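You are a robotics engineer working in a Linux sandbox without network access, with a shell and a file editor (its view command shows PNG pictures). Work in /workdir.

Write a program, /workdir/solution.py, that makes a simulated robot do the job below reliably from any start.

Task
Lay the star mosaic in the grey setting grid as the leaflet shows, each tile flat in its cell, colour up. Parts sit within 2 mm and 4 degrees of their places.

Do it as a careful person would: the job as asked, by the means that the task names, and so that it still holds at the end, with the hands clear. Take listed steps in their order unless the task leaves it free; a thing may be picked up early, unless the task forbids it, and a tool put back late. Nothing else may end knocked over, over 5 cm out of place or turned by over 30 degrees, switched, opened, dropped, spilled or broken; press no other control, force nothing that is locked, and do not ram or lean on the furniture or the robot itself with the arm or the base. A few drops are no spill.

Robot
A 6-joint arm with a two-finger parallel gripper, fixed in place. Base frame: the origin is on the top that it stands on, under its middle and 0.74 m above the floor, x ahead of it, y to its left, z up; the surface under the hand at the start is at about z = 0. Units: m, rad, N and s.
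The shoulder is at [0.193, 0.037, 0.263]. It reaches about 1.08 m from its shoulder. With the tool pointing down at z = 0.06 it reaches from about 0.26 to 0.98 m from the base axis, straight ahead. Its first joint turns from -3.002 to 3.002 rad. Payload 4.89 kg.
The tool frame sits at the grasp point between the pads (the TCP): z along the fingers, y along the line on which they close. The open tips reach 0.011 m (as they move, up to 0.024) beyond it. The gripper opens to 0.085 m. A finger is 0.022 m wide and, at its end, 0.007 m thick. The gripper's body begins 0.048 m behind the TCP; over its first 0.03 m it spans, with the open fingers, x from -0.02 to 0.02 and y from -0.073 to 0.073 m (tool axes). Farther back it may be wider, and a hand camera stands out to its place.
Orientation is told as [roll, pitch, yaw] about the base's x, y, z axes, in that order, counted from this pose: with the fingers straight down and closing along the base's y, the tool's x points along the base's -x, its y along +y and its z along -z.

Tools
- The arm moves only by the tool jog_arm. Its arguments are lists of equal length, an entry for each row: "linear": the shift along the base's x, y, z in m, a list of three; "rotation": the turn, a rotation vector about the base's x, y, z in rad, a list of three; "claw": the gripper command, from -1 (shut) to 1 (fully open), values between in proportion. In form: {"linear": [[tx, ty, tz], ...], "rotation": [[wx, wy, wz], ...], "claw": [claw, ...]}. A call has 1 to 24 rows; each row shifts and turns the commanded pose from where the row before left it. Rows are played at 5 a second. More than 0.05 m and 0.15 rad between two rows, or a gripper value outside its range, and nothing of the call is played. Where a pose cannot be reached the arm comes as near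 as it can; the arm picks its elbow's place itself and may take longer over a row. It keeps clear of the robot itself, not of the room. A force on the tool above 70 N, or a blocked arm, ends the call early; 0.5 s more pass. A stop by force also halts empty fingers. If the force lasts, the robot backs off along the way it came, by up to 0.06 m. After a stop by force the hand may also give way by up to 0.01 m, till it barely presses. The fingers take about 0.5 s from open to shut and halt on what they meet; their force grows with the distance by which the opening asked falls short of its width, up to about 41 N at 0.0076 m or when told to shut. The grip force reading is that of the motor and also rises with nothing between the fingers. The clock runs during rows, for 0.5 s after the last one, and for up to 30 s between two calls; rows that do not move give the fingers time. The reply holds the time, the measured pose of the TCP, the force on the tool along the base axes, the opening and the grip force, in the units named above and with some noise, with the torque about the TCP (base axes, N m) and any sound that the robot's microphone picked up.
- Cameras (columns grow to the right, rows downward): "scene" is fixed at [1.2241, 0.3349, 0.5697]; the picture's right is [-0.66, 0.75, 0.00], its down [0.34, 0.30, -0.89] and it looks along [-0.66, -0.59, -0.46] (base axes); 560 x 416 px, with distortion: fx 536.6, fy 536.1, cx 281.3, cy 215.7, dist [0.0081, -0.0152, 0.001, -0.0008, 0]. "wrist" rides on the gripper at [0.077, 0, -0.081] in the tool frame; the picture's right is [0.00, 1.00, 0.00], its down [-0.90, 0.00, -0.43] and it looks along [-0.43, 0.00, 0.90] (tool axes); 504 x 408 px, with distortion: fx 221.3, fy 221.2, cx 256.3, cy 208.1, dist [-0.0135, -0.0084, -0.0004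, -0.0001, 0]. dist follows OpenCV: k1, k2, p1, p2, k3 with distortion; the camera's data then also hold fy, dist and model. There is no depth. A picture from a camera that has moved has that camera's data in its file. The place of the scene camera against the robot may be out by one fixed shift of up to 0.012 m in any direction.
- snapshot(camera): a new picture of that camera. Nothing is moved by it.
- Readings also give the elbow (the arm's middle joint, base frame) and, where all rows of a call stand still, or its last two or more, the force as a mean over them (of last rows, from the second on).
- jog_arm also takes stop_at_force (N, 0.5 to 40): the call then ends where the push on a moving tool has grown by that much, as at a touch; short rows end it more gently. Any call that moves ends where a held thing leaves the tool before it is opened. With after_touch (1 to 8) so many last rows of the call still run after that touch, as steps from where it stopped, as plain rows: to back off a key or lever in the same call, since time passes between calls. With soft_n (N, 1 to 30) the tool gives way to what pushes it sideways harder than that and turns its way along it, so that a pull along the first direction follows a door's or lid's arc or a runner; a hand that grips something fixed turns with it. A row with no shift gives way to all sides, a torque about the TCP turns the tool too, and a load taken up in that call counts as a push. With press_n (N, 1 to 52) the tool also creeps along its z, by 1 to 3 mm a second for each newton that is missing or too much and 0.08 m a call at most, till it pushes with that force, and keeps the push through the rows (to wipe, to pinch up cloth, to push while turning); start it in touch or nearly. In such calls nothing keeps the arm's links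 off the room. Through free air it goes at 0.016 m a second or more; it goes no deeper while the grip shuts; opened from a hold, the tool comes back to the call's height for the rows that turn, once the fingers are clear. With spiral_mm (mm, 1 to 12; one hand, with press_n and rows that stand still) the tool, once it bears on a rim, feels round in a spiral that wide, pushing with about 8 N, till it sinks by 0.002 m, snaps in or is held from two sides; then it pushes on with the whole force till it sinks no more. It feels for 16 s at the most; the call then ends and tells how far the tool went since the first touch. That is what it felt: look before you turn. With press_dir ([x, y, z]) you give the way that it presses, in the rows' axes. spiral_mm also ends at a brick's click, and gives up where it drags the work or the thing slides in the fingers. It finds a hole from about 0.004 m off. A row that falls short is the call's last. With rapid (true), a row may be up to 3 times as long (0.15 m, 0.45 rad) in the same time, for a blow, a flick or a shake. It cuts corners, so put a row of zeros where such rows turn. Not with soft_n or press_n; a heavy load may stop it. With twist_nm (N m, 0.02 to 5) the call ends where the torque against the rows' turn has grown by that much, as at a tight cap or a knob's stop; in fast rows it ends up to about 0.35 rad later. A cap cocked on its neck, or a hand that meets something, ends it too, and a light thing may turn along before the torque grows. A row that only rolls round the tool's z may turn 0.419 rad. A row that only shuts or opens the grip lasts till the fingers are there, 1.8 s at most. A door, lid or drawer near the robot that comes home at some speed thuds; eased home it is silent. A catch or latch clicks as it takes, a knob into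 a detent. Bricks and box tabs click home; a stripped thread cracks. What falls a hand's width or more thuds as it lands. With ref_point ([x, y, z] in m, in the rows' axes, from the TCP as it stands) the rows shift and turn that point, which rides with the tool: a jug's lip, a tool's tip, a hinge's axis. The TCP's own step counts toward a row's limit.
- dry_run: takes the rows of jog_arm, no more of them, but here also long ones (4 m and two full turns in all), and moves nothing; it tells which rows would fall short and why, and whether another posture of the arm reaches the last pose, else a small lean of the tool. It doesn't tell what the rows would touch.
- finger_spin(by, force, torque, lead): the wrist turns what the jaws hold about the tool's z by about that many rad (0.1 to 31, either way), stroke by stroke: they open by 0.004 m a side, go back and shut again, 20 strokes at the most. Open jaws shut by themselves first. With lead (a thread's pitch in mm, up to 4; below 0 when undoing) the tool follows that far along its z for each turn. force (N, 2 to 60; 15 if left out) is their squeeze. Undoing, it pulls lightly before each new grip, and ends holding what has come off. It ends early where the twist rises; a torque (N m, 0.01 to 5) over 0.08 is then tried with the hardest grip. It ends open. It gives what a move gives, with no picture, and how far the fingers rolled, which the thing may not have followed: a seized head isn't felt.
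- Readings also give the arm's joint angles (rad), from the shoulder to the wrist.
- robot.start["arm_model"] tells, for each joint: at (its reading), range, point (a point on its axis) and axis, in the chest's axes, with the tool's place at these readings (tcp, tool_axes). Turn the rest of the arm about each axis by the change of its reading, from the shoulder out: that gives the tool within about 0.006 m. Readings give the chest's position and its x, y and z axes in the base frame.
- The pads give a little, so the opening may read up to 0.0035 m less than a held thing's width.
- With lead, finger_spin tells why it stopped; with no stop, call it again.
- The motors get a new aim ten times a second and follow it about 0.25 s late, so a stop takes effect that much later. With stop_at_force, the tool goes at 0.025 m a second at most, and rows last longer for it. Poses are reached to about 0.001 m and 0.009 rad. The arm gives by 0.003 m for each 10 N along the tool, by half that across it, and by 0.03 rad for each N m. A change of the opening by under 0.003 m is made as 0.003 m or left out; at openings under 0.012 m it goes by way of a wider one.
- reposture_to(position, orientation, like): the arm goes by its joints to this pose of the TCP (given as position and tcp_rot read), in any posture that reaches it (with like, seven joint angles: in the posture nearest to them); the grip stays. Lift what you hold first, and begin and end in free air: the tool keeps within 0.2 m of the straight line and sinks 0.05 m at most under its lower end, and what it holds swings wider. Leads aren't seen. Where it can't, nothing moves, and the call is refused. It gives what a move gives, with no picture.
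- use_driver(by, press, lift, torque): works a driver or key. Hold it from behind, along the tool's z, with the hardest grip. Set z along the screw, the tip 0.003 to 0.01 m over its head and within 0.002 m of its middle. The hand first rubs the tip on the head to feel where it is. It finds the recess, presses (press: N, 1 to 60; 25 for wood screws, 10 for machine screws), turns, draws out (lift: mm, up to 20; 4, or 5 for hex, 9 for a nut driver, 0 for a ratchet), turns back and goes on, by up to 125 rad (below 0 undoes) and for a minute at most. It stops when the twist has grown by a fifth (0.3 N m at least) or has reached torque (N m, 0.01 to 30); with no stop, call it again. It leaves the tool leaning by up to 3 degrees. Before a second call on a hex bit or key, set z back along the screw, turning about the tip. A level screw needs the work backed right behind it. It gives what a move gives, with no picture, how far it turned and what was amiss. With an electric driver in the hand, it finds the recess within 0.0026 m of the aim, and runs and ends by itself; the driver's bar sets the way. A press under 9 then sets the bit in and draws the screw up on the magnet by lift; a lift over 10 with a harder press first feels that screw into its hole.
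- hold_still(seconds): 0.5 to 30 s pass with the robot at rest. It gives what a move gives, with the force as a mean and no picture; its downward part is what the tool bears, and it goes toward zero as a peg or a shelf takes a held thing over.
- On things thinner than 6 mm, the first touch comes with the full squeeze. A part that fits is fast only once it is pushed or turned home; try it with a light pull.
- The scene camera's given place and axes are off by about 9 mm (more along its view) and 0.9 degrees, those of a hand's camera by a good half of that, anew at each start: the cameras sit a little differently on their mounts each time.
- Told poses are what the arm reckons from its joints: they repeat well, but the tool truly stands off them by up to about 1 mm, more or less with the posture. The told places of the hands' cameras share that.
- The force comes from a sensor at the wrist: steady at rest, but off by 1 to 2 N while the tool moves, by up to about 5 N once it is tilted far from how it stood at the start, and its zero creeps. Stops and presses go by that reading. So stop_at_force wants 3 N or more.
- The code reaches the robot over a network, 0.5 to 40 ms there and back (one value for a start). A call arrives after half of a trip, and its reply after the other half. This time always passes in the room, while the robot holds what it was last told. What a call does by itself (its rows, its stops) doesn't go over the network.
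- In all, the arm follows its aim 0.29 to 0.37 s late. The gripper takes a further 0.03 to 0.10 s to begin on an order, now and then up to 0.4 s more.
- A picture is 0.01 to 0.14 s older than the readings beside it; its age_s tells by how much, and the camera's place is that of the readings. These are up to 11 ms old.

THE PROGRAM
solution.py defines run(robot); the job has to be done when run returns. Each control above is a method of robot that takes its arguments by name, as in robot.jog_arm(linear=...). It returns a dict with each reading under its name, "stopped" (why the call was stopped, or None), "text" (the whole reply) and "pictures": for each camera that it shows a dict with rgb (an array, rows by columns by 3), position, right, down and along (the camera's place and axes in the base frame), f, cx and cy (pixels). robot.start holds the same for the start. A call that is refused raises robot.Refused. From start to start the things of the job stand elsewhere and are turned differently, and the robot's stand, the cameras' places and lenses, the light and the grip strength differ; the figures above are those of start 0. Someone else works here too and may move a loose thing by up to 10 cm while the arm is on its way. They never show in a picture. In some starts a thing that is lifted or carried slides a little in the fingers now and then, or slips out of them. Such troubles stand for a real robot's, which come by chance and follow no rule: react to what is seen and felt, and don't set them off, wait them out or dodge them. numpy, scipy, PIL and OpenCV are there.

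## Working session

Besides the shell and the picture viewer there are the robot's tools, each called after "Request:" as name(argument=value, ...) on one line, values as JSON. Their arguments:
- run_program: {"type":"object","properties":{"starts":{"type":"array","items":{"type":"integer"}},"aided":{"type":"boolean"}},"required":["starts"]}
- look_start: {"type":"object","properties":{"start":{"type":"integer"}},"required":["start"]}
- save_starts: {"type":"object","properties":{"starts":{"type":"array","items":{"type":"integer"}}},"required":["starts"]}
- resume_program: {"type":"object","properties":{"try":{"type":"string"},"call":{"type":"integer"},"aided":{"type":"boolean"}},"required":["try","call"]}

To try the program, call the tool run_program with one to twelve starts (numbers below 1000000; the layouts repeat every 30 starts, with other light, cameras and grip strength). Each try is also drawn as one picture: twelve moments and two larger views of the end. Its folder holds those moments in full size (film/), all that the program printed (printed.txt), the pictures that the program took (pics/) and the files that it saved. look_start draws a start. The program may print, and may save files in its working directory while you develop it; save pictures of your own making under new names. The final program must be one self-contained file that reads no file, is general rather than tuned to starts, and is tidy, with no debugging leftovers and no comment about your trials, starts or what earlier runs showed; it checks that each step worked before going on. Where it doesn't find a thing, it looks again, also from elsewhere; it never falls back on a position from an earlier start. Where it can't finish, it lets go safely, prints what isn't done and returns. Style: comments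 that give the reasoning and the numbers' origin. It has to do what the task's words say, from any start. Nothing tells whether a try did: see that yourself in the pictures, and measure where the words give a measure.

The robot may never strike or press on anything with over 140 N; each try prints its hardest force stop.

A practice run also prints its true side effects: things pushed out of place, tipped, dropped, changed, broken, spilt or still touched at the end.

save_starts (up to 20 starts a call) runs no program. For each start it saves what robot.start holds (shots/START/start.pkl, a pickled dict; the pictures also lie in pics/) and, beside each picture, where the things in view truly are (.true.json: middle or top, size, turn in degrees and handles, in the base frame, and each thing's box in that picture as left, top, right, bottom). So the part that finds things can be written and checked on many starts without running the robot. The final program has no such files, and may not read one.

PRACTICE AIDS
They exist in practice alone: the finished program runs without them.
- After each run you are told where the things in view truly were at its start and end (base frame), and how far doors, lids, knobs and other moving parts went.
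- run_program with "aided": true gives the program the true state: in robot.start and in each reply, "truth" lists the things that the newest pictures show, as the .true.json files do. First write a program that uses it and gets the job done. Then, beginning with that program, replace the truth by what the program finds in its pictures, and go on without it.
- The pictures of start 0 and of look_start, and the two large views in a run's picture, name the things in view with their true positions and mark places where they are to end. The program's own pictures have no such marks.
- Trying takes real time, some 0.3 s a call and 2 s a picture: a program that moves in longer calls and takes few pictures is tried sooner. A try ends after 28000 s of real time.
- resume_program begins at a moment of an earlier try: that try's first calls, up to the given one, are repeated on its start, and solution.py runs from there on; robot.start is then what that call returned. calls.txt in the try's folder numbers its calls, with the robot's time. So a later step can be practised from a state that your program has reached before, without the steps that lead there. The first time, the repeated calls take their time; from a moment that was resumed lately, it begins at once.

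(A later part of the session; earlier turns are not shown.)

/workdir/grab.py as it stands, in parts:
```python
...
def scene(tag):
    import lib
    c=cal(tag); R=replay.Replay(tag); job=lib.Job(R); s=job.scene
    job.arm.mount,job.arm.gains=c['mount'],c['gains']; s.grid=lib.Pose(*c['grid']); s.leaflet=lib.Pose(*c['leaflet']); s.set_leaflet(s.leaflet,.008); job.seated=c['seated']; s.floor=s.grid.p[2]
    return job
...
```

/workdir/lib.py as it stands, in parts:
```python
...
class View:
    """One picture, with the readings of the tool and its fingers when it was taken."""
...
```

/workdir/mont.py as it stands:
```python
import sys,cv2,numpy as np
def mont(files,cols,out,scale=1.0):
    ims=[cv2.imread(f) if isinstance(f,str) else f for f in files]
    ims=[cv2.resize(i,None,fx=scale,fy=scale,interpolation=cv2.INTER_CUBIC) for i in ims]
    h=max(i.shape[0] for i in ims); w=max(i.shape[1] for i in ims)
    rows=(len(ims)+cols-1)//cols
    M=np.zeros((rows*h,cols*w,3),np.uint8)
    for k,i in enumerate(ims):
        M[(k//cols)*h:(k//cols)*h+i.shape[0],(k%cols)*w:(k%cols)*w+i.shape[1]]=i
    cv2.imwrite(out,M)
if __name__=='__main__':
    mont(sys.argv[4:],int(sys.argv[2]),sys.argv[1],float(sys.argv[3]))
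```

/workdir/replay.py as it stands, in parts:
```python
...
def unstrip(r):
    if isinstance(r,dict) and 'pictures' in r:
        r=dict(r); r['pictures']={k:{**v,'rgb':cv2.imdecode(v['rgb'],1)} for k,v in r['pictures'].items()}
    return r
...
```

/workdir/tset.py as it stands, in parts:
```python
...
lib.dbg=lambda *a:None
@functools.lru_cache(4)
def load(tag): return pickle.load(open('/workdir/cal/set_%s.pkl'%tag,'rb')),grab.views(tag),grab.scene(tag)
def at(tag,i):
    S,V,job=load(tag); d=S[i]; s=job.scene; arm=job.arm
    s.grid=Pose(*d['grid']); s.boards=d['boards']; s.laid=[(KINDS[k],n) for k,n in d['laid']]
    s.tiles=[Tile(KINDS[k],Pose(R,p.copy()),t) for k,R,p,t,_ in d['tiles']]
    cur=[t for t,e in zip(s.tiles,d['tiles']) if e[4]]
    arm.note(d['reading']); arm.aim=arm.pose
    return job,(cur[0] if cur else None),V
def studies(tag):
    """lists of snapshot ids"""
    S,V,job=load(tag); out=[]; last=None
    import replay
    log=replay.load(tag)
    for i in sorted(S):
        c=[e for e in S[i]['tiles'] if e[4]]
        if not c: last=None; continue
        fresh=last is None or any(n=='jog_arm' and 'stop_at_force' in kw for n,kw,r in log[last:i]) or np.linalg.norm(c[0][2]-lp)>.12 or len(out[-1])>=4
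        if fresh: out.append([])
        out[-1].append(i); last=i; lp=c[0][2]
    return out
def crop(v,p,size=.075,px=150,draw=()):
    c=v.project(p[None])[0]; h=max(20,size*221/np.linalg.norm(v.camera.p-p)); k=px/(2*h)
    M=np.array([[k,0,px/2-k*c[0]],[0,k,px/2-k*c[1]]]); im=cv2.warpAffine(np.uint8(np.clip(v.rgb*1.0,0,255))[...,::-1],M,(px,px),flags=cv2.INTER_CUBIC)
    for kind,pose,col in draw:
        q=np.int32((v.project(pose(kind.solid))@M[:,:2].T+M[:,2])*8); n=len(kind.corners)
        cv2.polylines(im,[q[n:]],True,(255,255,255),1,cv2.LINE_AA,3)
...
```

View /workdir/v/c.png

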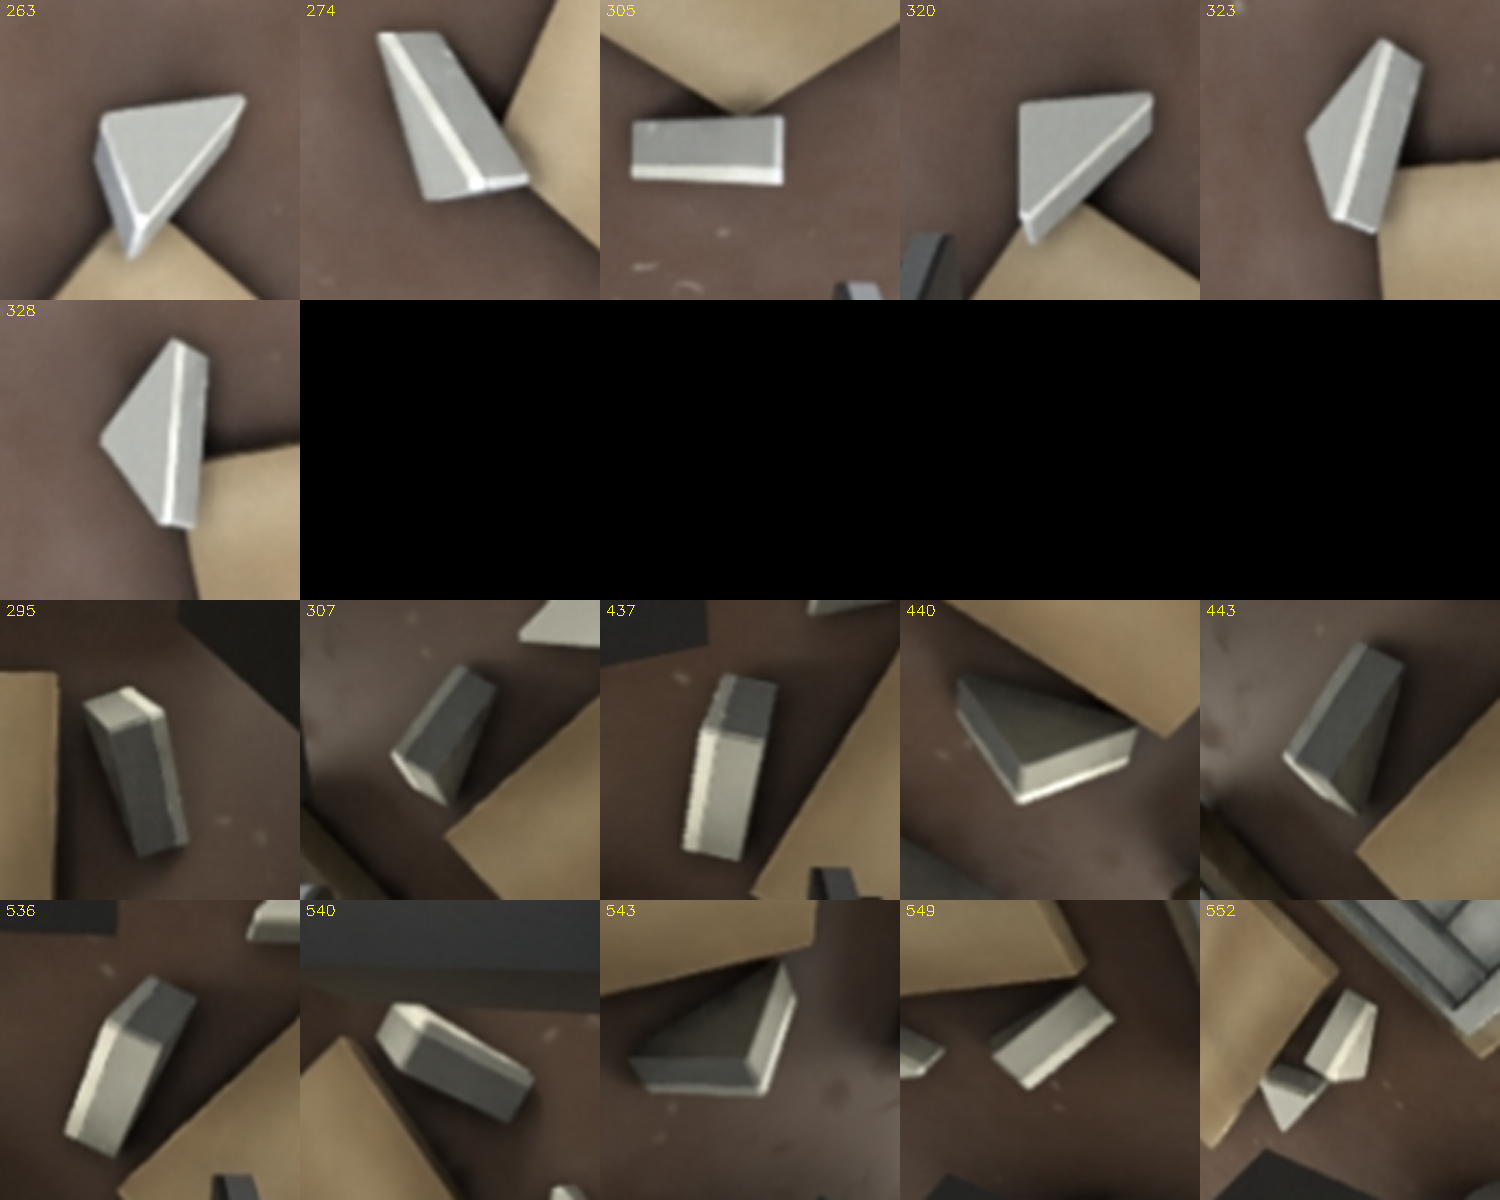

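```bash

```

```text
(no output)
```

```bash
cd /workdir; pkill -f t_nb.py; free -m | head -2; python - <<'E'
s=open('tset.py').read()
a=s.index("@functools.lru_cache(4)"); b=s.index("def at(")
s=s[:a]+'''import replay
class Lazy:
    def __init__(s,tag):
        s.c=grab.cal(tag); s.d={}; log=replay.load(tag); reading=log[0][2]; s.feels=[]
        for i,(n,kw,r) in enumerate(log):
            if n=='snapshot': s.d[i]=(r,reading)
            elif n!='mark' and 'position' in r: reading=r
            if n=='jog_arm' and 'stop_at_force' in kw: s.feels.append(i)
    def __iter__(s): return iter(s.d)
    def __getitem__(s,i):
        r,reading=s.d[i]; v=lib.View(replay.unstrip(r)['pictures']['wrist'],reading,s.c['mount'],s.c['gains']); v.t=reading['t']; return v
@functools.lru_cache(1)
def load(tag): return pickle.load(open('/workdir/cal/set_%s.pkl'%tag,'rb')),Lazy(tag),grab.scene(tag)
'''+s[b:]
s=s.replace("    import replay\n    log=replay.load(tag)\n","").replace("any(n=='jog_arm' and 'stop_at_force' in kw for n,kw,r in log[last:i])","any(last<k<i for k in V.feels)")
open('tset.py','w').write(s)
E
grep -c "P\['e'\]" nb.py; grep -c settle t_nb.py; rm -f v/a.png v/b.png v/c.png
export OMP_NUM_THREADS=1; timeout 400 python t_nb.py v/b.png 107:317 107:438 107:677 107:747 107:767 107:1004 107:1213 127:378 127:543 127:726 133:77 133:401 133:694 135:137 135:197 135:531 135:587 135:640 135:57 > /tmp/b.txt 2>&1 & timeout 400 python t_nb.py v/a.png 136:459 136:974:3 136:1038:3 136:1054 140:242 140:745:4 140:554 143:160 143:78 147:436:3 147:472 147:563 147:639 149:96 149:116 130:236 130:568; wait; cat /tmp/b.txt; python mont.py v/c.png 1 1 v/a.png v/b.png
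```

```text
               total        used        free      shared  buff/cache   available
Mem:            3984         291        3775          13          82        3693
1
2
136:459 0.68 t90 w low -2 [ 0.75 -0.07  0.12  0.15] | settle 0.51 n1 sc 0.15 moved 11.2 1s
136:974 0.68 t102 g low -2 [0.79 0.03 0.06 0.04] | settle 0.00 n0 sc 0.55 moved 6.5 4s
136:1038 0.53 t115 g low 1 [0.69 0.07 0.1  0.01] | settle 0.00 n0 sc 0.35 moved 12.2 3s
136:1054 0.78 t90 g low -0 [0.84 0.03 0.04 0.  ] | settle 0.00 n0 sc 0.68 moved 7.3 1s
140:242 0.73 t10 y low 24 [0.8  0.02 0.01 0.03] | settle 0.84 n2 sc 0.66 moved 6.7 1s
140:745 0.53 t161 g low 15 [0.7  0.03 0.07 0.17] | settle 0.00 n0 sc 0.15 moved 5.2 2s
140:554 0.68 t40 r low -1 [0.77 0.   0.06 0.06] | settle 0.91 n2 sc 0.66 moved 1.7 1s
143:160 0.68 t155 b low 0 [0.83 0.03 0.09 0.09] | settle 0.00 n0 sc 0.30 moved 4.4 1s
143:78 0.64 t143 b low 2 [0.73 0.01 0.08 0.  ] | settle 0.00 n0 sc 0.48 moved 12.6 1s
147:436 0.66 t0 w low 31 [ 0.7  -0.01  0.03  0.06] | settle 0.73 n2 sc 0.61 moved 4.6 2s
147:472 0.69 t90 w low 0 [ 0.75 -0.07  0.11  0.15] | settle 0.00 n0 sc 0.46 moved 3.3 1s
147:563 0.26 t0 w low 4 [ 0.5  -0.02  0.22  0.31] | settle 0.55 n2 sc -0.10 moved 11.1 1s
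147:639 0.34 t90 w low 5 [ 0.55 -0.    0.21  0.21] | settle 0.64 n1 sc 0.02 moved 7.7 1s
149:96 0.63 t18 b low 11 [0.7  0.02 0.04 0.  ] | settle 0.91 n2 sc 0.74 moved 14.5 1s
149:116 0.71 t22 b low 9 [0.78 0.02 0.02 0.05] | settle 0.91 n2 sc 0.68 moved 3.2 1s
130:236 0.67 t10 y low 36 [0.75 0.01 0.03 0.05] | settle 0.87 n2 sc 0.57 moved 3.5 1s
130:568 0.75 t15 r low -0 [0.85 0.03 0.03 0.06] | settle 0.92 n2 sc 0.75 moved 2.6 1s
107:317 0.85 t45 w low -0 [ 0.89 -0.04  0.05  0.04] | settle 0.77 n2 sc 0.79 moved 1.7 1s
107:438 0.63 t90 w low 0 [ 0.73 -0.05  0.09  0.23] | settle 0.00 n0 sc 0.35 moved 4.7 1s
107:677 0.66 t85 g low -3 [0.73 0.01 0.03 0.03] | settle 0.00 n0 sc 0.38 moved 4.6 1s
107:747 0.77 t0 g low 27 [0.82 0.   0.08 0.  ] | settle 0.85 n2 sc 0.60 moved 19.0 1s
107:767 0.56 t171 g low 0 [0.65 0.01 0.08 0.01] | settle 0.00 n0 sc 0.38 moved 7.6 1s
107:1004 0.66 t90 g low -0 [0.75 0.02 0.04 0.14] | settle 0.00 n0 sc 0.65 moved 1.7 1s
107:1213 0.82 t167 g low -3 [0.88 0.01 0.03 0.  ] | settle 0.00 n0 sc 0.66 moved 1.0 1s
127:378 0.56 t106 w low -7 [ 0.71 -0.02  0.08  0.21] | settle 0.75 n1 sc 0.05 moved 8.6 1s
127:543 0.88 t85 g low 7 [0.94 0.01 0.03 0.  ] | settle 0.87 n1 sc 0.73 moved 4.8 1s
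127:726 0.91 t0 g low 4 [0.95 0.02 0.04 0.  ] | settle 0.79 n2 sc 0.89 moved 6.4 1s
133:77 0.86 t90 b low 0 [0.93 0.01 0.09 0.  ] | settle 0.78 n2 sc 0.83 moved 1.0 1s
133:401 0.30 t64 b low -4 [0.62 0.1  0.09 0.35] | settle 0.00 n0 sc -0.10 moved 4.8 1s
133:694 0.16 t64 b low -12 [0.51 0.12 0.08 0.37] | settle 0.00 n0 sc -0.21 moved 4.8 1s
135:137 0.71 t161 b low 2 [0.85 0.04 0.09 0.05] | settle 0.00 n0 sc 0.54 moved 5.5 1s
135:197 0.71 t159 b low 0 [0.84 0.02 0.09 0.06] | settle 0.00 n0 sc 0.32 moved 5.5 1s
135:531 no spot
135:587 0.70 t88 b low -0 [0.82 0.03 0.07 0.03] | settle 0.74 n1 sc 0.46 moved 8.8 1s
135:640 0.59 t90 b low 1 [0.77 0.08 0.13 0.08] | settle 0.57 n1 sc 0.55 moved 2.1 1s
135:57 0.65 t155 b low 0 [0.74 0.01 0.07 0.01] | settle 0.00 n0 sc 0.61 moved 7.4 1s
```

View /workdir/v/c.png

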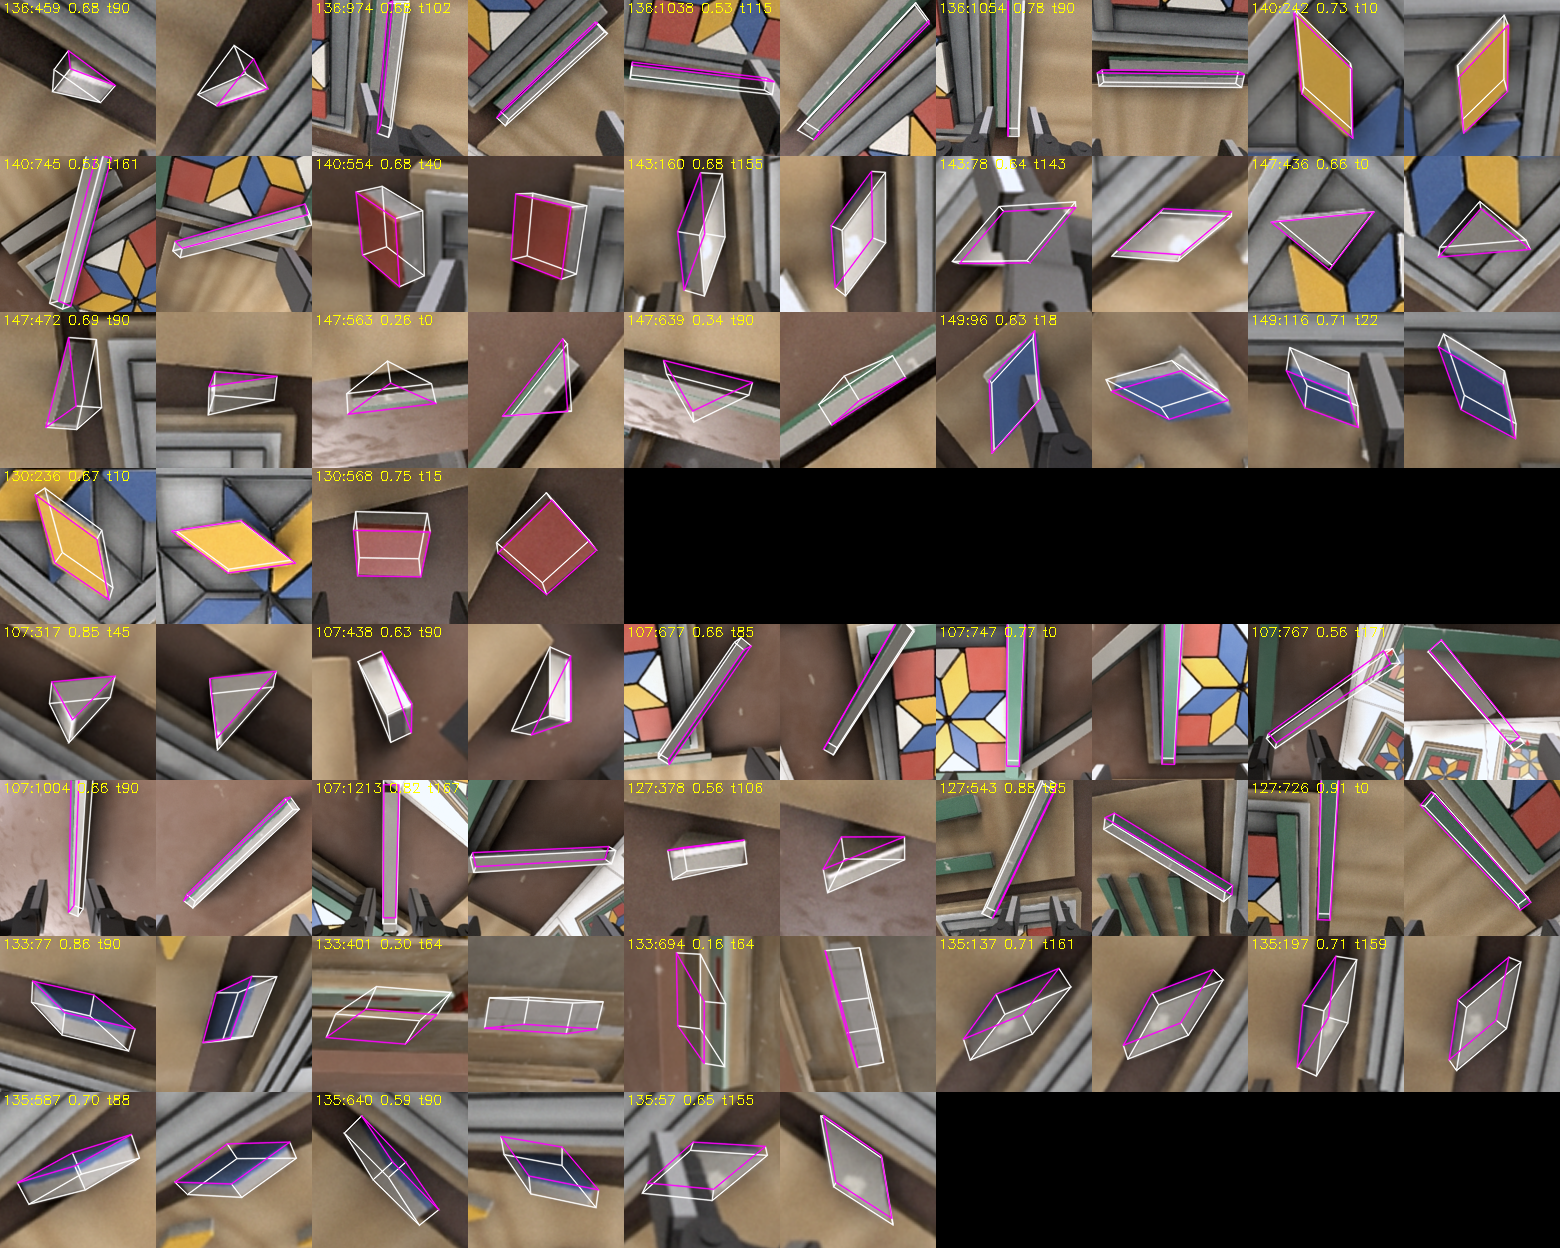

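```bash
cd /workdir; wc -l parts/*.py nb.py; cat build.sh; cat parts/10_geometry.py parts/20_kinematics.py parts/30_view.py
```

```text
   251 parts/10_geometry.py
    77 parts/20_kinematics.py
   138 parts/30_view.py
   178 parts/40_grid.py
   299 parts/45_tiles.py
   230 parts/50_arm.py
   139 parts/60_grasps.py
   346 parts/70_scene.py
   545 parts/80_job.py
    88 nb.py
  2291 total
# build.sh [experiment file]: lib.py = the parts; solution.py = parts + experiment + recorder
cd /workdir; cat parts/[0-9]*.py > lib.py
cat lib.py $1 dev_record.py > solution.py
"""Lay the star mosaic: 24 tiles into the setting grid, in the leaflet's order.

The ribs of the grid are only 4 mm high and the tiles stand 3 mm apart, so no finger fits
between two of them. Each tile is therefore pinched by its top few millimetres, measured in
the hand against the grid in one picture, lowered until the fingers are just over its
neighbours, and let go into its cell. All measuring is done with the wrist camera, whose
mount is first calibrated on the grid. Units: m, rad, N.
"""
import contextlib
import itertools

import cv2
import numpy as np
from scipy.optimize import least_squares
from scipy.spatial import ConvexHull
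from scipy.spatial.transform import Rotation

UP = np.array([0.0, 0.0, 1.0])


def turn(vector):
    return Rotation.from_rotvec(vector).as_matrix()


def turn_z(angle):
    return turn(angle * UP)


def turn_of(matrix):
    return Rotation.from_matrix(matrix).as_rotvec()


def unit(vector):
    return vector / np.maximum(np.linalg.norm(vector, axis=-1, keepdims=True), 1e-12)


def angle_of(cosine):
    return np.arccos(np.clip(cosine, -1, 1))


def wrap(angle, period=2 * np.pi):
    return (angle + period / 2) % period - period / 2


def at_height(xy, z):
    xy = np.asarray(xy, float)[..., :2]
    return np.concatenate([xy, np.full(xy.shape[:-1] + (1,), z)], -1)


def box(xs, ys, zs):
    return np.array([[x, y, z] for x in xs for y in ys for z in zs], float)


def prism(corners, low, high):
    return np.vstack([at_height(corners, low), at_height(corners, high)])


class Pose:
    """A rigid placement; `a @ b` chains two, `a(points)` carries points out of its frame."""

    def __init__(self, R, p):
        self.R, self.p = R, np.array(p, float)

    def __matmul__(self, other):
        return Pose(self.R @ other.R, self(other.p))

    def __call__(self, points):
        return np.asarray(points) @ self.R.T + self.p

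    def inverse(self):
        return Pose(self.R.T, -self.p @ self.R)

    def shifted(self, shift):
        return Pose(self.R, self.p + shift)

    def nudged(self, step):
        """Turned by step[:3] and shifted by step[3:6], both in its own axes."""
        return Pose(self.R @ turn(step[:3]), self(step[3:6]))

    @property
    def yaw(self):
        return np.arctan2(self.R[1, 0], self.R[0, 0])

    @property
    def tilt(self):
        """The angle between its z axis and the vertical line."""
        return angle_of(abs(self.R[2, 2]))


def flat_pose(p, yaw):
    return Pose(turn_z(yaw), p)


def levelled(pose):
    """The nearest pose that lies flat."""
    axis = np.cross(pose.R[:, 2], UP)
    angle = np.arctan2(np.linalg.norm(axis), pose.R[2, 2])
    return Pose(turn(unit(axis) * angle) @ pose.R, pose.p)


# ---------------------------------------------------------------- the hand (maker's figures)
TOOL_DOWN = np.diag([-1.0, 1.0, -1.0])
MAX_OPENING = 0.085
PAD_HALF, PAD_THICK, PAD_LONG = 0.011, 0.007, 0.0375
CAMERA_LEAN = np.arcsin(0.43)
CAMERA_ON_TOOL = Pose(turn([0, -CAMERA_LEAN, 0]) @ turn_z(np.pi / 2), [0.077, 0, -0.0806])


def tool_pose(reading):
    return Pose(Rotation.from_euler("xyz", reading["tcp_rot"]).as_matrix() @ TOOL_DOWN,
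                reading["position"])


def tip_reach(opening):
    """How far the finger tips stand beyond the TCP. They swing on 57 mm links, which gives
    the stated 11 mm when fully open and 24 mm at the most, near 12 mm of opening."""
    link = 0.05715
    return 0.0243 - link + np.sqrt(link ** 2 - (opening / 2 - 0.006) ** 2)


def hand_boxes(opening):
    """Pads, then their linkages, as corner points in the tool frame."""
    tip, half = tip_reach(opening), opening / 2
    pads = [box((-PAD_HALF, PAD_HALF), (s * half, s * (half + PAD_THICK)), (tip - PAD_LONG, tip))
            for s in (1, -1)]
    links = [np.vstack([
        box((-0.014, 0.014), (s * (half + 0.003), s * (half + 0.015)), (tip - 0.022,)),
        box((-0.02, 0.02), (s * half, s * (half + 0.031)), (tip - 0.042,)),
        box((-0.02, 0.02), (s * 0.005, s * 0.073), (-0.075,))]) for s in (1, -1)]
    return pads + links


# ---------------------------------------------------------------- the grid and the tiles
# The grid's frame lies in the middle of its floor. The star is made of 45 degree rhombi of
# side 46 mm; that fixes every cell but the 21 mm wide border. The tiles are 3 mm smaller
# than their cells. Ribs, plate and wooden base were measured with the camera and by touch.
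SIDE = 0.046
SLANT = SIDE / np.sqrt(2)
INNER = SIDE + SLANT
OUTER = INNER + 0.021
RIB_FOOT, RIB_TOP, RIB_HIGH = 0.0010, 0.0006, 0.004
PLATE_HALF, WOOD_HALF, WOOD_BELOW = 0.110, 0.120, 0.0049
FLOOR_Z = 0.0245
TILE_THICK, BOARD_THICK = 0.016, 0.009
JOINT = 0.003
QUARTERS = [turn_z(k * np.pi / 2) for k in range(4)]

# One quarter of the ribs; the other three are the same, turned.
RIBS = np.array([
    [(0, 0), (SIDE, 0)], [(0, 0), (SLANT, SLANT)],
    [(SIDE, 0), (INNER, SLANT)], [(SIDE, 0), (INNER, -SLANT)],
    [(SLANT, SLANT), (INNER, SLANT)], [(SLANT, SLANT), (SLANT, INNER)],
    [(INNER, -INNER), (INNER, -SLANT)], [(INNER, -SLANT), (INNER, SLANT)],
    [(INNER, SLANT), (INNER, INNER)], [(INNER, INNER), (INNER, OUTER)],
    [(OUTER, -INNER), (OUTER, -SLANT)], [(OUTER, -SLANT), (OUTER, SLANT)],
    [(OUTER, SLANT), (OUTER, INNER)]])


def rim_of(corners, spacing, spare):
    """Points along a polygon's sides, `spare` short of the corners, and the way out at each."""
    rows = []
    for start, end in zip(corners, np.roll(corners, -1, 0)):
        length, along = np.linalg.norm(end - start), unit(end - start)
        count = int(np.clip(length / spacing, 4, 16))
        rows += [(start + way * along, np.cross(along, UP))
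                 for way in np.linspace(spare, length - spare, count)]
    return [np.array(column) for column in zip(*rows)]


class Grip:
    """A way to hold a tile, in the tile's frame: a frame with y along the line on which the
    pads close, the tile's width along that line, and the points midway between the pads at
    which both meet the tile."""

    def __init__(self, frame, width, patch):
        self.frame, self.width, self.patch = frame, width, patch


def side_grip(corners, degrees):
    """By two sides or corners. The frame lies in the tile's face."""
    axes = turn_z(np.radians(degrees))
    x, y, _ = (corners @ axes).T
    spans = [x[np.abs(y - end) < 1e-6] for end in (y.min(), y.max())]
    along = (max(map(min, spans)) + min(map(max, spans))) / 2
    top = axes @ [along, (y.min() + y.max()) / 2, 0]
    return Grip(Pose(axes, top), np.ptp(y), np.array([top, top - TILE_THICK * UP]))


def face_grip(corners, side):
    """By face and back, 6 mm or more from the corners and at most 20 mm from the middle."""
    middle = corners.mean(0) - TILE_THICK / 2 * UP
    patch = np.clip(0.6 * (corners - corners.mean(0)), -0.02, 0.02)
    return Grip(Pose(turn([side * np.pi / 2, 0, 0]), middle), TILE_THICK, middle + patch)


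class Kind:
    """One sort of tile. Its frame lies in the middle of the coloured face, z out of it, y
    across it. `tint` weighs red, green and blue so that greys give 0 and its colour about 1
    more than wood or table; under the likeness `least` a patch cannot be of this kind.
    `spare` grips only serve to fetch a tile, since they hold it less firmly."""

    def __init__(self, name, rgb, tint, least, cell, across, symmetry, grips, spare=()):
        self.name, self.rgb, self.least = name, np.array(rgb, float), least
        self.tint = None if tint is None else np.array(tint, np.float32)
        corners = at_height(cell, 0.0)
        normals = np.cross(unit(np.roll(corners, -1, 0) - corners), UP)
        before = np.roll(normals, 1, 0)
        corners -= JOINT / 2 * (normals + before) / (1 + (normals * before).sum(1))[:, None]
        axes = turn_z(np.radians(across - 90))
        corners = corners @ axes
        middle = (corners.max(0) + corners.min(0)) / 2
        self.corners = corners - middle
        self.solid = np.vstack([self.corners, self.corners - TILE_THICK * UP])
        self.radius = np.linalg.norm(self.corners, axis=1).max()
        self.rim, self.outward = rim_of(self.corners, 0.004, 0.004)
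        # Each cell is given as the pose of a tile seated in it.
        first = Pose(axes, axes @ middle + TILE_THICK * UP)
        self.cells = [Pose(quarter, np.zeros(3)) @ first for quarter in QUARTERS]
        self.alike = [flat_pose(np.zeros(3), 2 * np.pi * k / symmetry) for k in range(symmetry)]
        axis = unit(self.corners[0]) if len(grips) > 1 else np.array([0.0, 1.0, 0.0])
        self.turned_over = Pose(turn(np.pi * axis), -TILE_THICK * UP)
        self.grips, self.spare = ([side_grip(self.corners, degrees + flip)
                                   for flip in (0, 180) for degrees in group]
                                  for group in (grips, spare))
        self.spare += [face_grip(self.corners, side) for side in (1, -1)]

    def apart(self, pose, other):
        """How far a corner has to go at most between two poses of such a tile."""
        return min(np.linalg.norm((pose @ same)(self.corners) - other(self.corners), axis=1).max()
                   for same in self.alike)


# The leaflet's steps 2 to 6, each with its cell in the first quarter (corners anticlockwise).
# In its view from above, blue lies anticlockwise of each axis and yellow clockwise of it.
KINDS = [
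    Kind("blue diamond", rgb=(55, 80, 125), tint=(0, -7, 7), least=0.25,
         cell=[(0, 0), (SIDE, 0), (INNER, SLANT), (SLANT, SLANT)],
         across=90, symmetry=2, grips=(0, 45), spare=(22.5,)),
    Kind("yellow diamond", rgb=(195, 145, 45), tint=(0, 8, -8), least=1.0,
         cell=[(0, 0), (SLANT, SLANT), (SLANT, INNER), (0, SIDE)],
         across=135, symmetry=2, grips=(0, 45), spare=(22.5,)),
    Kind("white triangle", rgb=(200, 190, 165), tint=None, least=0.0,
         cell=[(SIDE, 0), (INNER, -SLANT), (INNER, SLANT)],
         across=0, symmetry=1, grips=(0,), spare=(45, 90, 135)),
    Kind("red square", rgb=(150, 55, 45), tint=(6, -8, 2), least=0.55,
         cell=[(SLANT, SLANT), (INNER, SLANT), (INNER, INNER), (SLANT, INNER)],
         across=0, symmetry=4, grips=(0, 90)),
    Kind("green bar", rgb=(60, 100, 70), tint=(-6, 9, -3), least=0.25,
         cell=[(INNER, -INNER), (OUTER, -INNER), (OUTER, OUTER), (INNER, OUTER)],
         across=0, symmetry=2, grips=(0,)),
]


# ---------------------------------------------------------------- kinematics
OUTWARD, INWARD = 1, -1     # the hand stands beyond the wrist, or is folded in before it


class Kinematics:
    """The arm's joints in closed form, with the link lengths taken from its own model."""

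    def __init__(self, start):
        model = start["arm_model"]
        axes = np.array(model["axis"], float)
        self.used = np.flatnonzero(np.linalg.norm(axes, axis=1) > 0.5)
        self.count = len(axes)
        points, axes = np.array(model["point"])[self.used], axes[self.used]
        self.low, self.high = np.array(model["range"])[self.used].T
        self.shoulder = points[0] + start["chest position"]
        self.upper, self.fore = (np.linalg.norm(np.cross(points[k + 1] - points[k], axes[1]))
                                 for k in (1, 2))
        self.aside = (points[4] - points[0]) @ axes[1]
        self.wrist = abs((points[5] - points[4]) @ axes[4])
        self.hand = (model["tcp"] - points[4]) @ axes[5]

    def solve(self, pose, posture):
        """Joint angles (elbow up) and the places of the elbow and of the three wrist joints,
        or None where the links cannot meet."""
        x, z = pose.R[:, 0], pose.R[:, 2]
        last = pose.p - self.hand * z
        dx, dy, _ = last - self.shoulder
        radius = np.hypot(dx, dy)
        if radius <= self.aside:
            return None
        swing = np.arctan2(dy, dx) - np.arcsin(self.aside / radius)
        ahead = np.array([np.cos(swing), np.sin(swing), 0.0])
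        side = np.array([-ahead[1], ahead[0], 0.0])
        axis = posture * unit(np.cross(side, z))
        middle = last + self.wrist * axis
        first = middle - self.aside * side
        out, up = (first - self.shoulder) @ ahead, first[2] - self.shoulder[2]
        cosine = (out ** 2 + up ** 2 - self.upper ** 2 - self.fore ** 2) / (
            2 * self.upper * self.fore)
        if abs(cosine) >= 1:
            return None
        bend = np.arccos(cosine)
        lift = np.arctan2(out, up) - np.arctan2(self.fore * np.sin(bend),
                                                self.upper + self.fore * cosine)
        centre = (self.low[3] + self.high[3]) / 2
        pitch = centre + wrap(lift + bend - np.arctan2(axis[2], -axis @ ahead) - centre)
        roll = np.arctan2(np.cross(axis, x) @ z, axis @ x)
        joints = np.array([swing, lift, bend, pitch, posture * angle_of(side @ z), roll])
        elbow = self.shoulder + self.upper * (np.sin(lift) * ahead + np.cos(lift) * UP)
        return joints, np.array([elbow, first, middle, last])

    def pose_at(self, joints):
        swing, lift, bend, pitch, fold, roll = joints
        ahead = np.array([np.cos(swing), np.sin(swing), 0.0])
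        side = np.array([-ahead[1], ahead[0], 0.0])
        first = self.shoulder + sum(length * (np.sin(angle) * ahead + np.cos(angle) * UP)
                                    for length, angle in ((self.upper, lift),
                                                          (self.fore, lift + bend)))
        axis = -np.cos(lift + bend - pitch) * ahead + np.sin(lift + bend - pitch) * UP
        z = np.cos(fold) * side + np.sin(fold) * np.cross(axis, side)
        x = np.cos(roll) * axis + np.sin(roll) * np.cross(z, axis)
        return Pose(np.column_stack([x, np.cross(z, x), z]),
                    first + self.aside * side - self.wrist * axis + self.hand * z)

    def allows(self, joints):
        """Inside the ranges with a margin. The elbow stays 0.15 rad from straight, and short
        of 2.75 rad, just past which the wrist meets the shoulder."""
        return (np.all(joints > self.low + 0.08) and np.all(joints < self.high - 0.08)
                and 0.15 < joints[2] < 2.75 and abs(joints[5]) < 2.9
                and 0.45 < abs(joints[4]) < np.pi - 0.45)

    def as_read(self, joints):
        reading = np.zeros(self.count)
        reading[self.used] = joints
        return reading.tolist()


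# ---------------------------------------------------------------- pictures
class View:
    """One picture, with the readings of the tool and its fingers when it was taken."""

    def __init__(self, picture, reading, mount=None, gains=1.0):
        self.rgb = np.float32(picture["rgb"] * gains)
        self.size = np.array(self.rgb.shape[1::-1])
        self.focal = np.array([picture["f"], picture.get("fy", picture["f"])])
        self.centre = np.array([picture["cx"], picture["cy"]])
        self.dist = np.array(picture.get("dist", np.zeros(5)), float)
        axes = np.column_stack([picture["right"], picture["down"], picture["along"]])
        self.told = Pose(Rotation.from_matrix(axes).as_matrix(), picture["position"])
        self.tool = tool_pose(reading)
        self.opening = reading["gripper_width"]
        if mount is not None:
            # The wrist camera's axes tell the tool's turn more finely than the reading does.
            self.tool = Pose(self.told.R @ CAMERA_ON_TOOL.R.T, self.tool.p)
            self.told = self.tool @ CAMERA_ON_TOOL
        self.set_mount(np.zeros(6) if mount is None else mount)

    def set_mount(self, mount):
        """`mount` is the camera's small turn and shift from where it is told to be."""
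        self.camera = self.told.nudged(mount)
        self.hand = self.outline([self.tool(part) for part in hand_boxes(self.opening)])

    def project(self, points, camera=None):
        camera = camera or self.camera
        local = (points - camera.p) @ camera.R
        depth = np.maximum(local[..., 2], 1e-3)
        # Far outside the picture the distortion polynomial would fold points back into it.
        x, y = np.clip(local[..., 0] / depth, -50, 50), np.clip(local[..., 1] / depth, -50, 50)
        r2 = np.minimum(x * x + y * y, 3.0)
        k1, k2, p1, p2, k3 = self.dist
        radial = 1 + r2 * (k1 + r2 * (k2 + r2 * k3))
        return np.stack([x * radial + 2 * p1 * x * y + p2 * (r2 + 2 * x * x),
                         y * radial + 2 * p2 * x * y + p1 * (r2 + 2 * y * y)],
                        -1) * self.focal + self.centre

    def on_level(self, pixels, z):
        """Where the rays through these pixels meet the level z."""
        ideal = (np.asarray(pixels, float).reshape(-1, 1, 2) - self.centre) / self.focal
        rays = at_height(cv2.undistortPoints(ideal, np.eye(3), self.dist)[:, 0], 1.0)
        rays = rays @ self.camera.R.T
        return self.camera.p + rays * (z - self.camera.p[2]) / np.minimum(rays[:, 2:], -0.05)

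    def rise(self, point):
        """The shift that raises `point` by one unit along the camera's ray through it."""
        return (self.camera.p - point) / (self.camera.p[2] - point[2])

    def faces(self, pose):
        return unit(self.camera.p - pose.p) @ pose.R[:, 2] > 0.3

    def outline(self, solids, margin=0):
        """The mask of the pixels that these convex solids cover."""
        mask = np.zeros(self.rgb.shape[:2], np.uint8)
        for solid in solids:
            # What reaches behind the camera is cut off 30 mm ahead of it.
            depth = (solid - self.camera.p) @ self.camera.R[:, 2] - 0.03
            ahead, behind = np.flatnonzero(depth > 0), np.flatnonzero(depth <= 0)
            cuts = [solid[a] + (solid[b] - solid[a]) * depth[a] / (depth[a] - depth[b])
                    for a, b in itertools.product(ahead, behind)]
            if len(ahead):
                hull = cv2.convexHull(np.int32(self.project(np.vstack([solid[ahead], *cuts])) * 8))
                cv2.fillConvexPoly(mask, hull, 1, shift=3)
        return grown(mask, margin)

    def shows(self, pixels, hidden, border=3):
        inside = np.all((pixels > border) & (pixels < self.size - 1 - border), -1)
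        index = np.where(inside[..., None], np.rint(pixels), 0).astype(int)
        return inside & (hidden[index[..., 1], index[..., 0]] == 0)

    def profiles(self, image, pixels, normals, steps):
        """The image across edges: a row for each pixel, averaged over 3 px along the edge."""
        along = normals[:, ::-1] * [-1, 1]
        centre = pixels[:, None] + steps[None, :, None] * normals[:, None]
        rows = [np.float32(centre + shift * along[:, None]) for shift in (-1, 0, 1)]
        return sum(cv2.remap(image, row[..., 0], row[..., 1], cv2.INTER_CUBIC,
                             borderMode=cv2.BORDER_REPLICATE) for row in rows) / 3

    def across(self, points, outward, along):
        """Unit normals in the picture of edges through `points`, turned to the outer side."""
        pixels = self.project(points)
        tangent = unit(self.project(points + 1e-3 * along) - pixels)
        normals = tangent[:, ::-1] * [-1, 1]
        side = ((self.project(points + 1e-3 * outward) - pixels) * normals).sum(1)
        return normals * np.where(side < 0, -1, 1)[:, None]

    def likeness(self, kind):
        """How much each pixel looks like this kind of tile: by its hue, which shadows leave
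        alone, or for white by its weakest channel, less any colour, on a ratio scale."""
        if kind.tint is None:
            grey = np.maximum(self.rgb.min(2) - np.ptp(self.rgb, axis=2), 0)
            return 1.2 * np.log((grey + 30) / 125)
        return self.rgb @ kind.tint / (self.rgb.sum(2) + 25)

    def bodies(self, kind):
        """1 where a pixel may show any side of such a tile: grey, or its glaze. 0 for table and
        wood, whose red exceeds their green by 4 % of their brightness. 0.5 for other glazes."""
        excess = (self.rgb[..., 0] - self.rgb[..., 1]) / (self.rgb.sum(2) + 25)
        level = np.clip((0.04 - excess) / 0.025, 0, 1)
        for other in KINDS:
            if other.tint is not None:
                level[self.likeness(other) > other.least + 0.15] = 1 if other is kind else 0.5
        return level

    def from_above(self, image, hidden, centre, half, step, z):
        """An image laid flat on the level z (rows go along y), where it is valid, and the
        place of each of its points."""
        ticks = np.arange(-half, half + step / 2, step)
        world = at_height(np.stack(np.meshgrid(ticks + centre[0], ticks + centre[1]), -1), z)
        pixels = np.float32(self.project(world))
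        flat = cv2.remap(image, pixels[..., 0], pixels[..., 1], cv2.INTER_LINEAR)
        return flat, self.shows(pixels, grown(hidden, 4)), world


def grown(mask, margin):
    if margin == 0:
        return mask
    return cv2.dilate(mask, cv2.getStructuringElement(cv2.MORPH_ELLIPSE, (2 * margin + 1,) * 2))


PROFILE_STEP = 0.25


def profile_steps(reach):
    return np.arange(-reach - 0.75, reach + 0.76, PROFILE_STEP)


def peak_places(slopes, steps, index):
    """Sub-sample places of the peaks `index` in rows of slopes, and whether they are peaks."""
    rows = np.arange(len(slopes))
    index = np.clip(index, 1, slopes.shape[1] - 2)
    before, peak, after = (slopes[rows, index + k] for k in (-1, 0, 1))
    shift = 0.5 * (before - after) / np.minimum(before - 2 * peak + after, -1e-6)
    return (steps[2:-2][index] + PROFILE_STEP * np.clip(shift, -1, 1), peak,
            (peak >= before) & (peak >= after))
```

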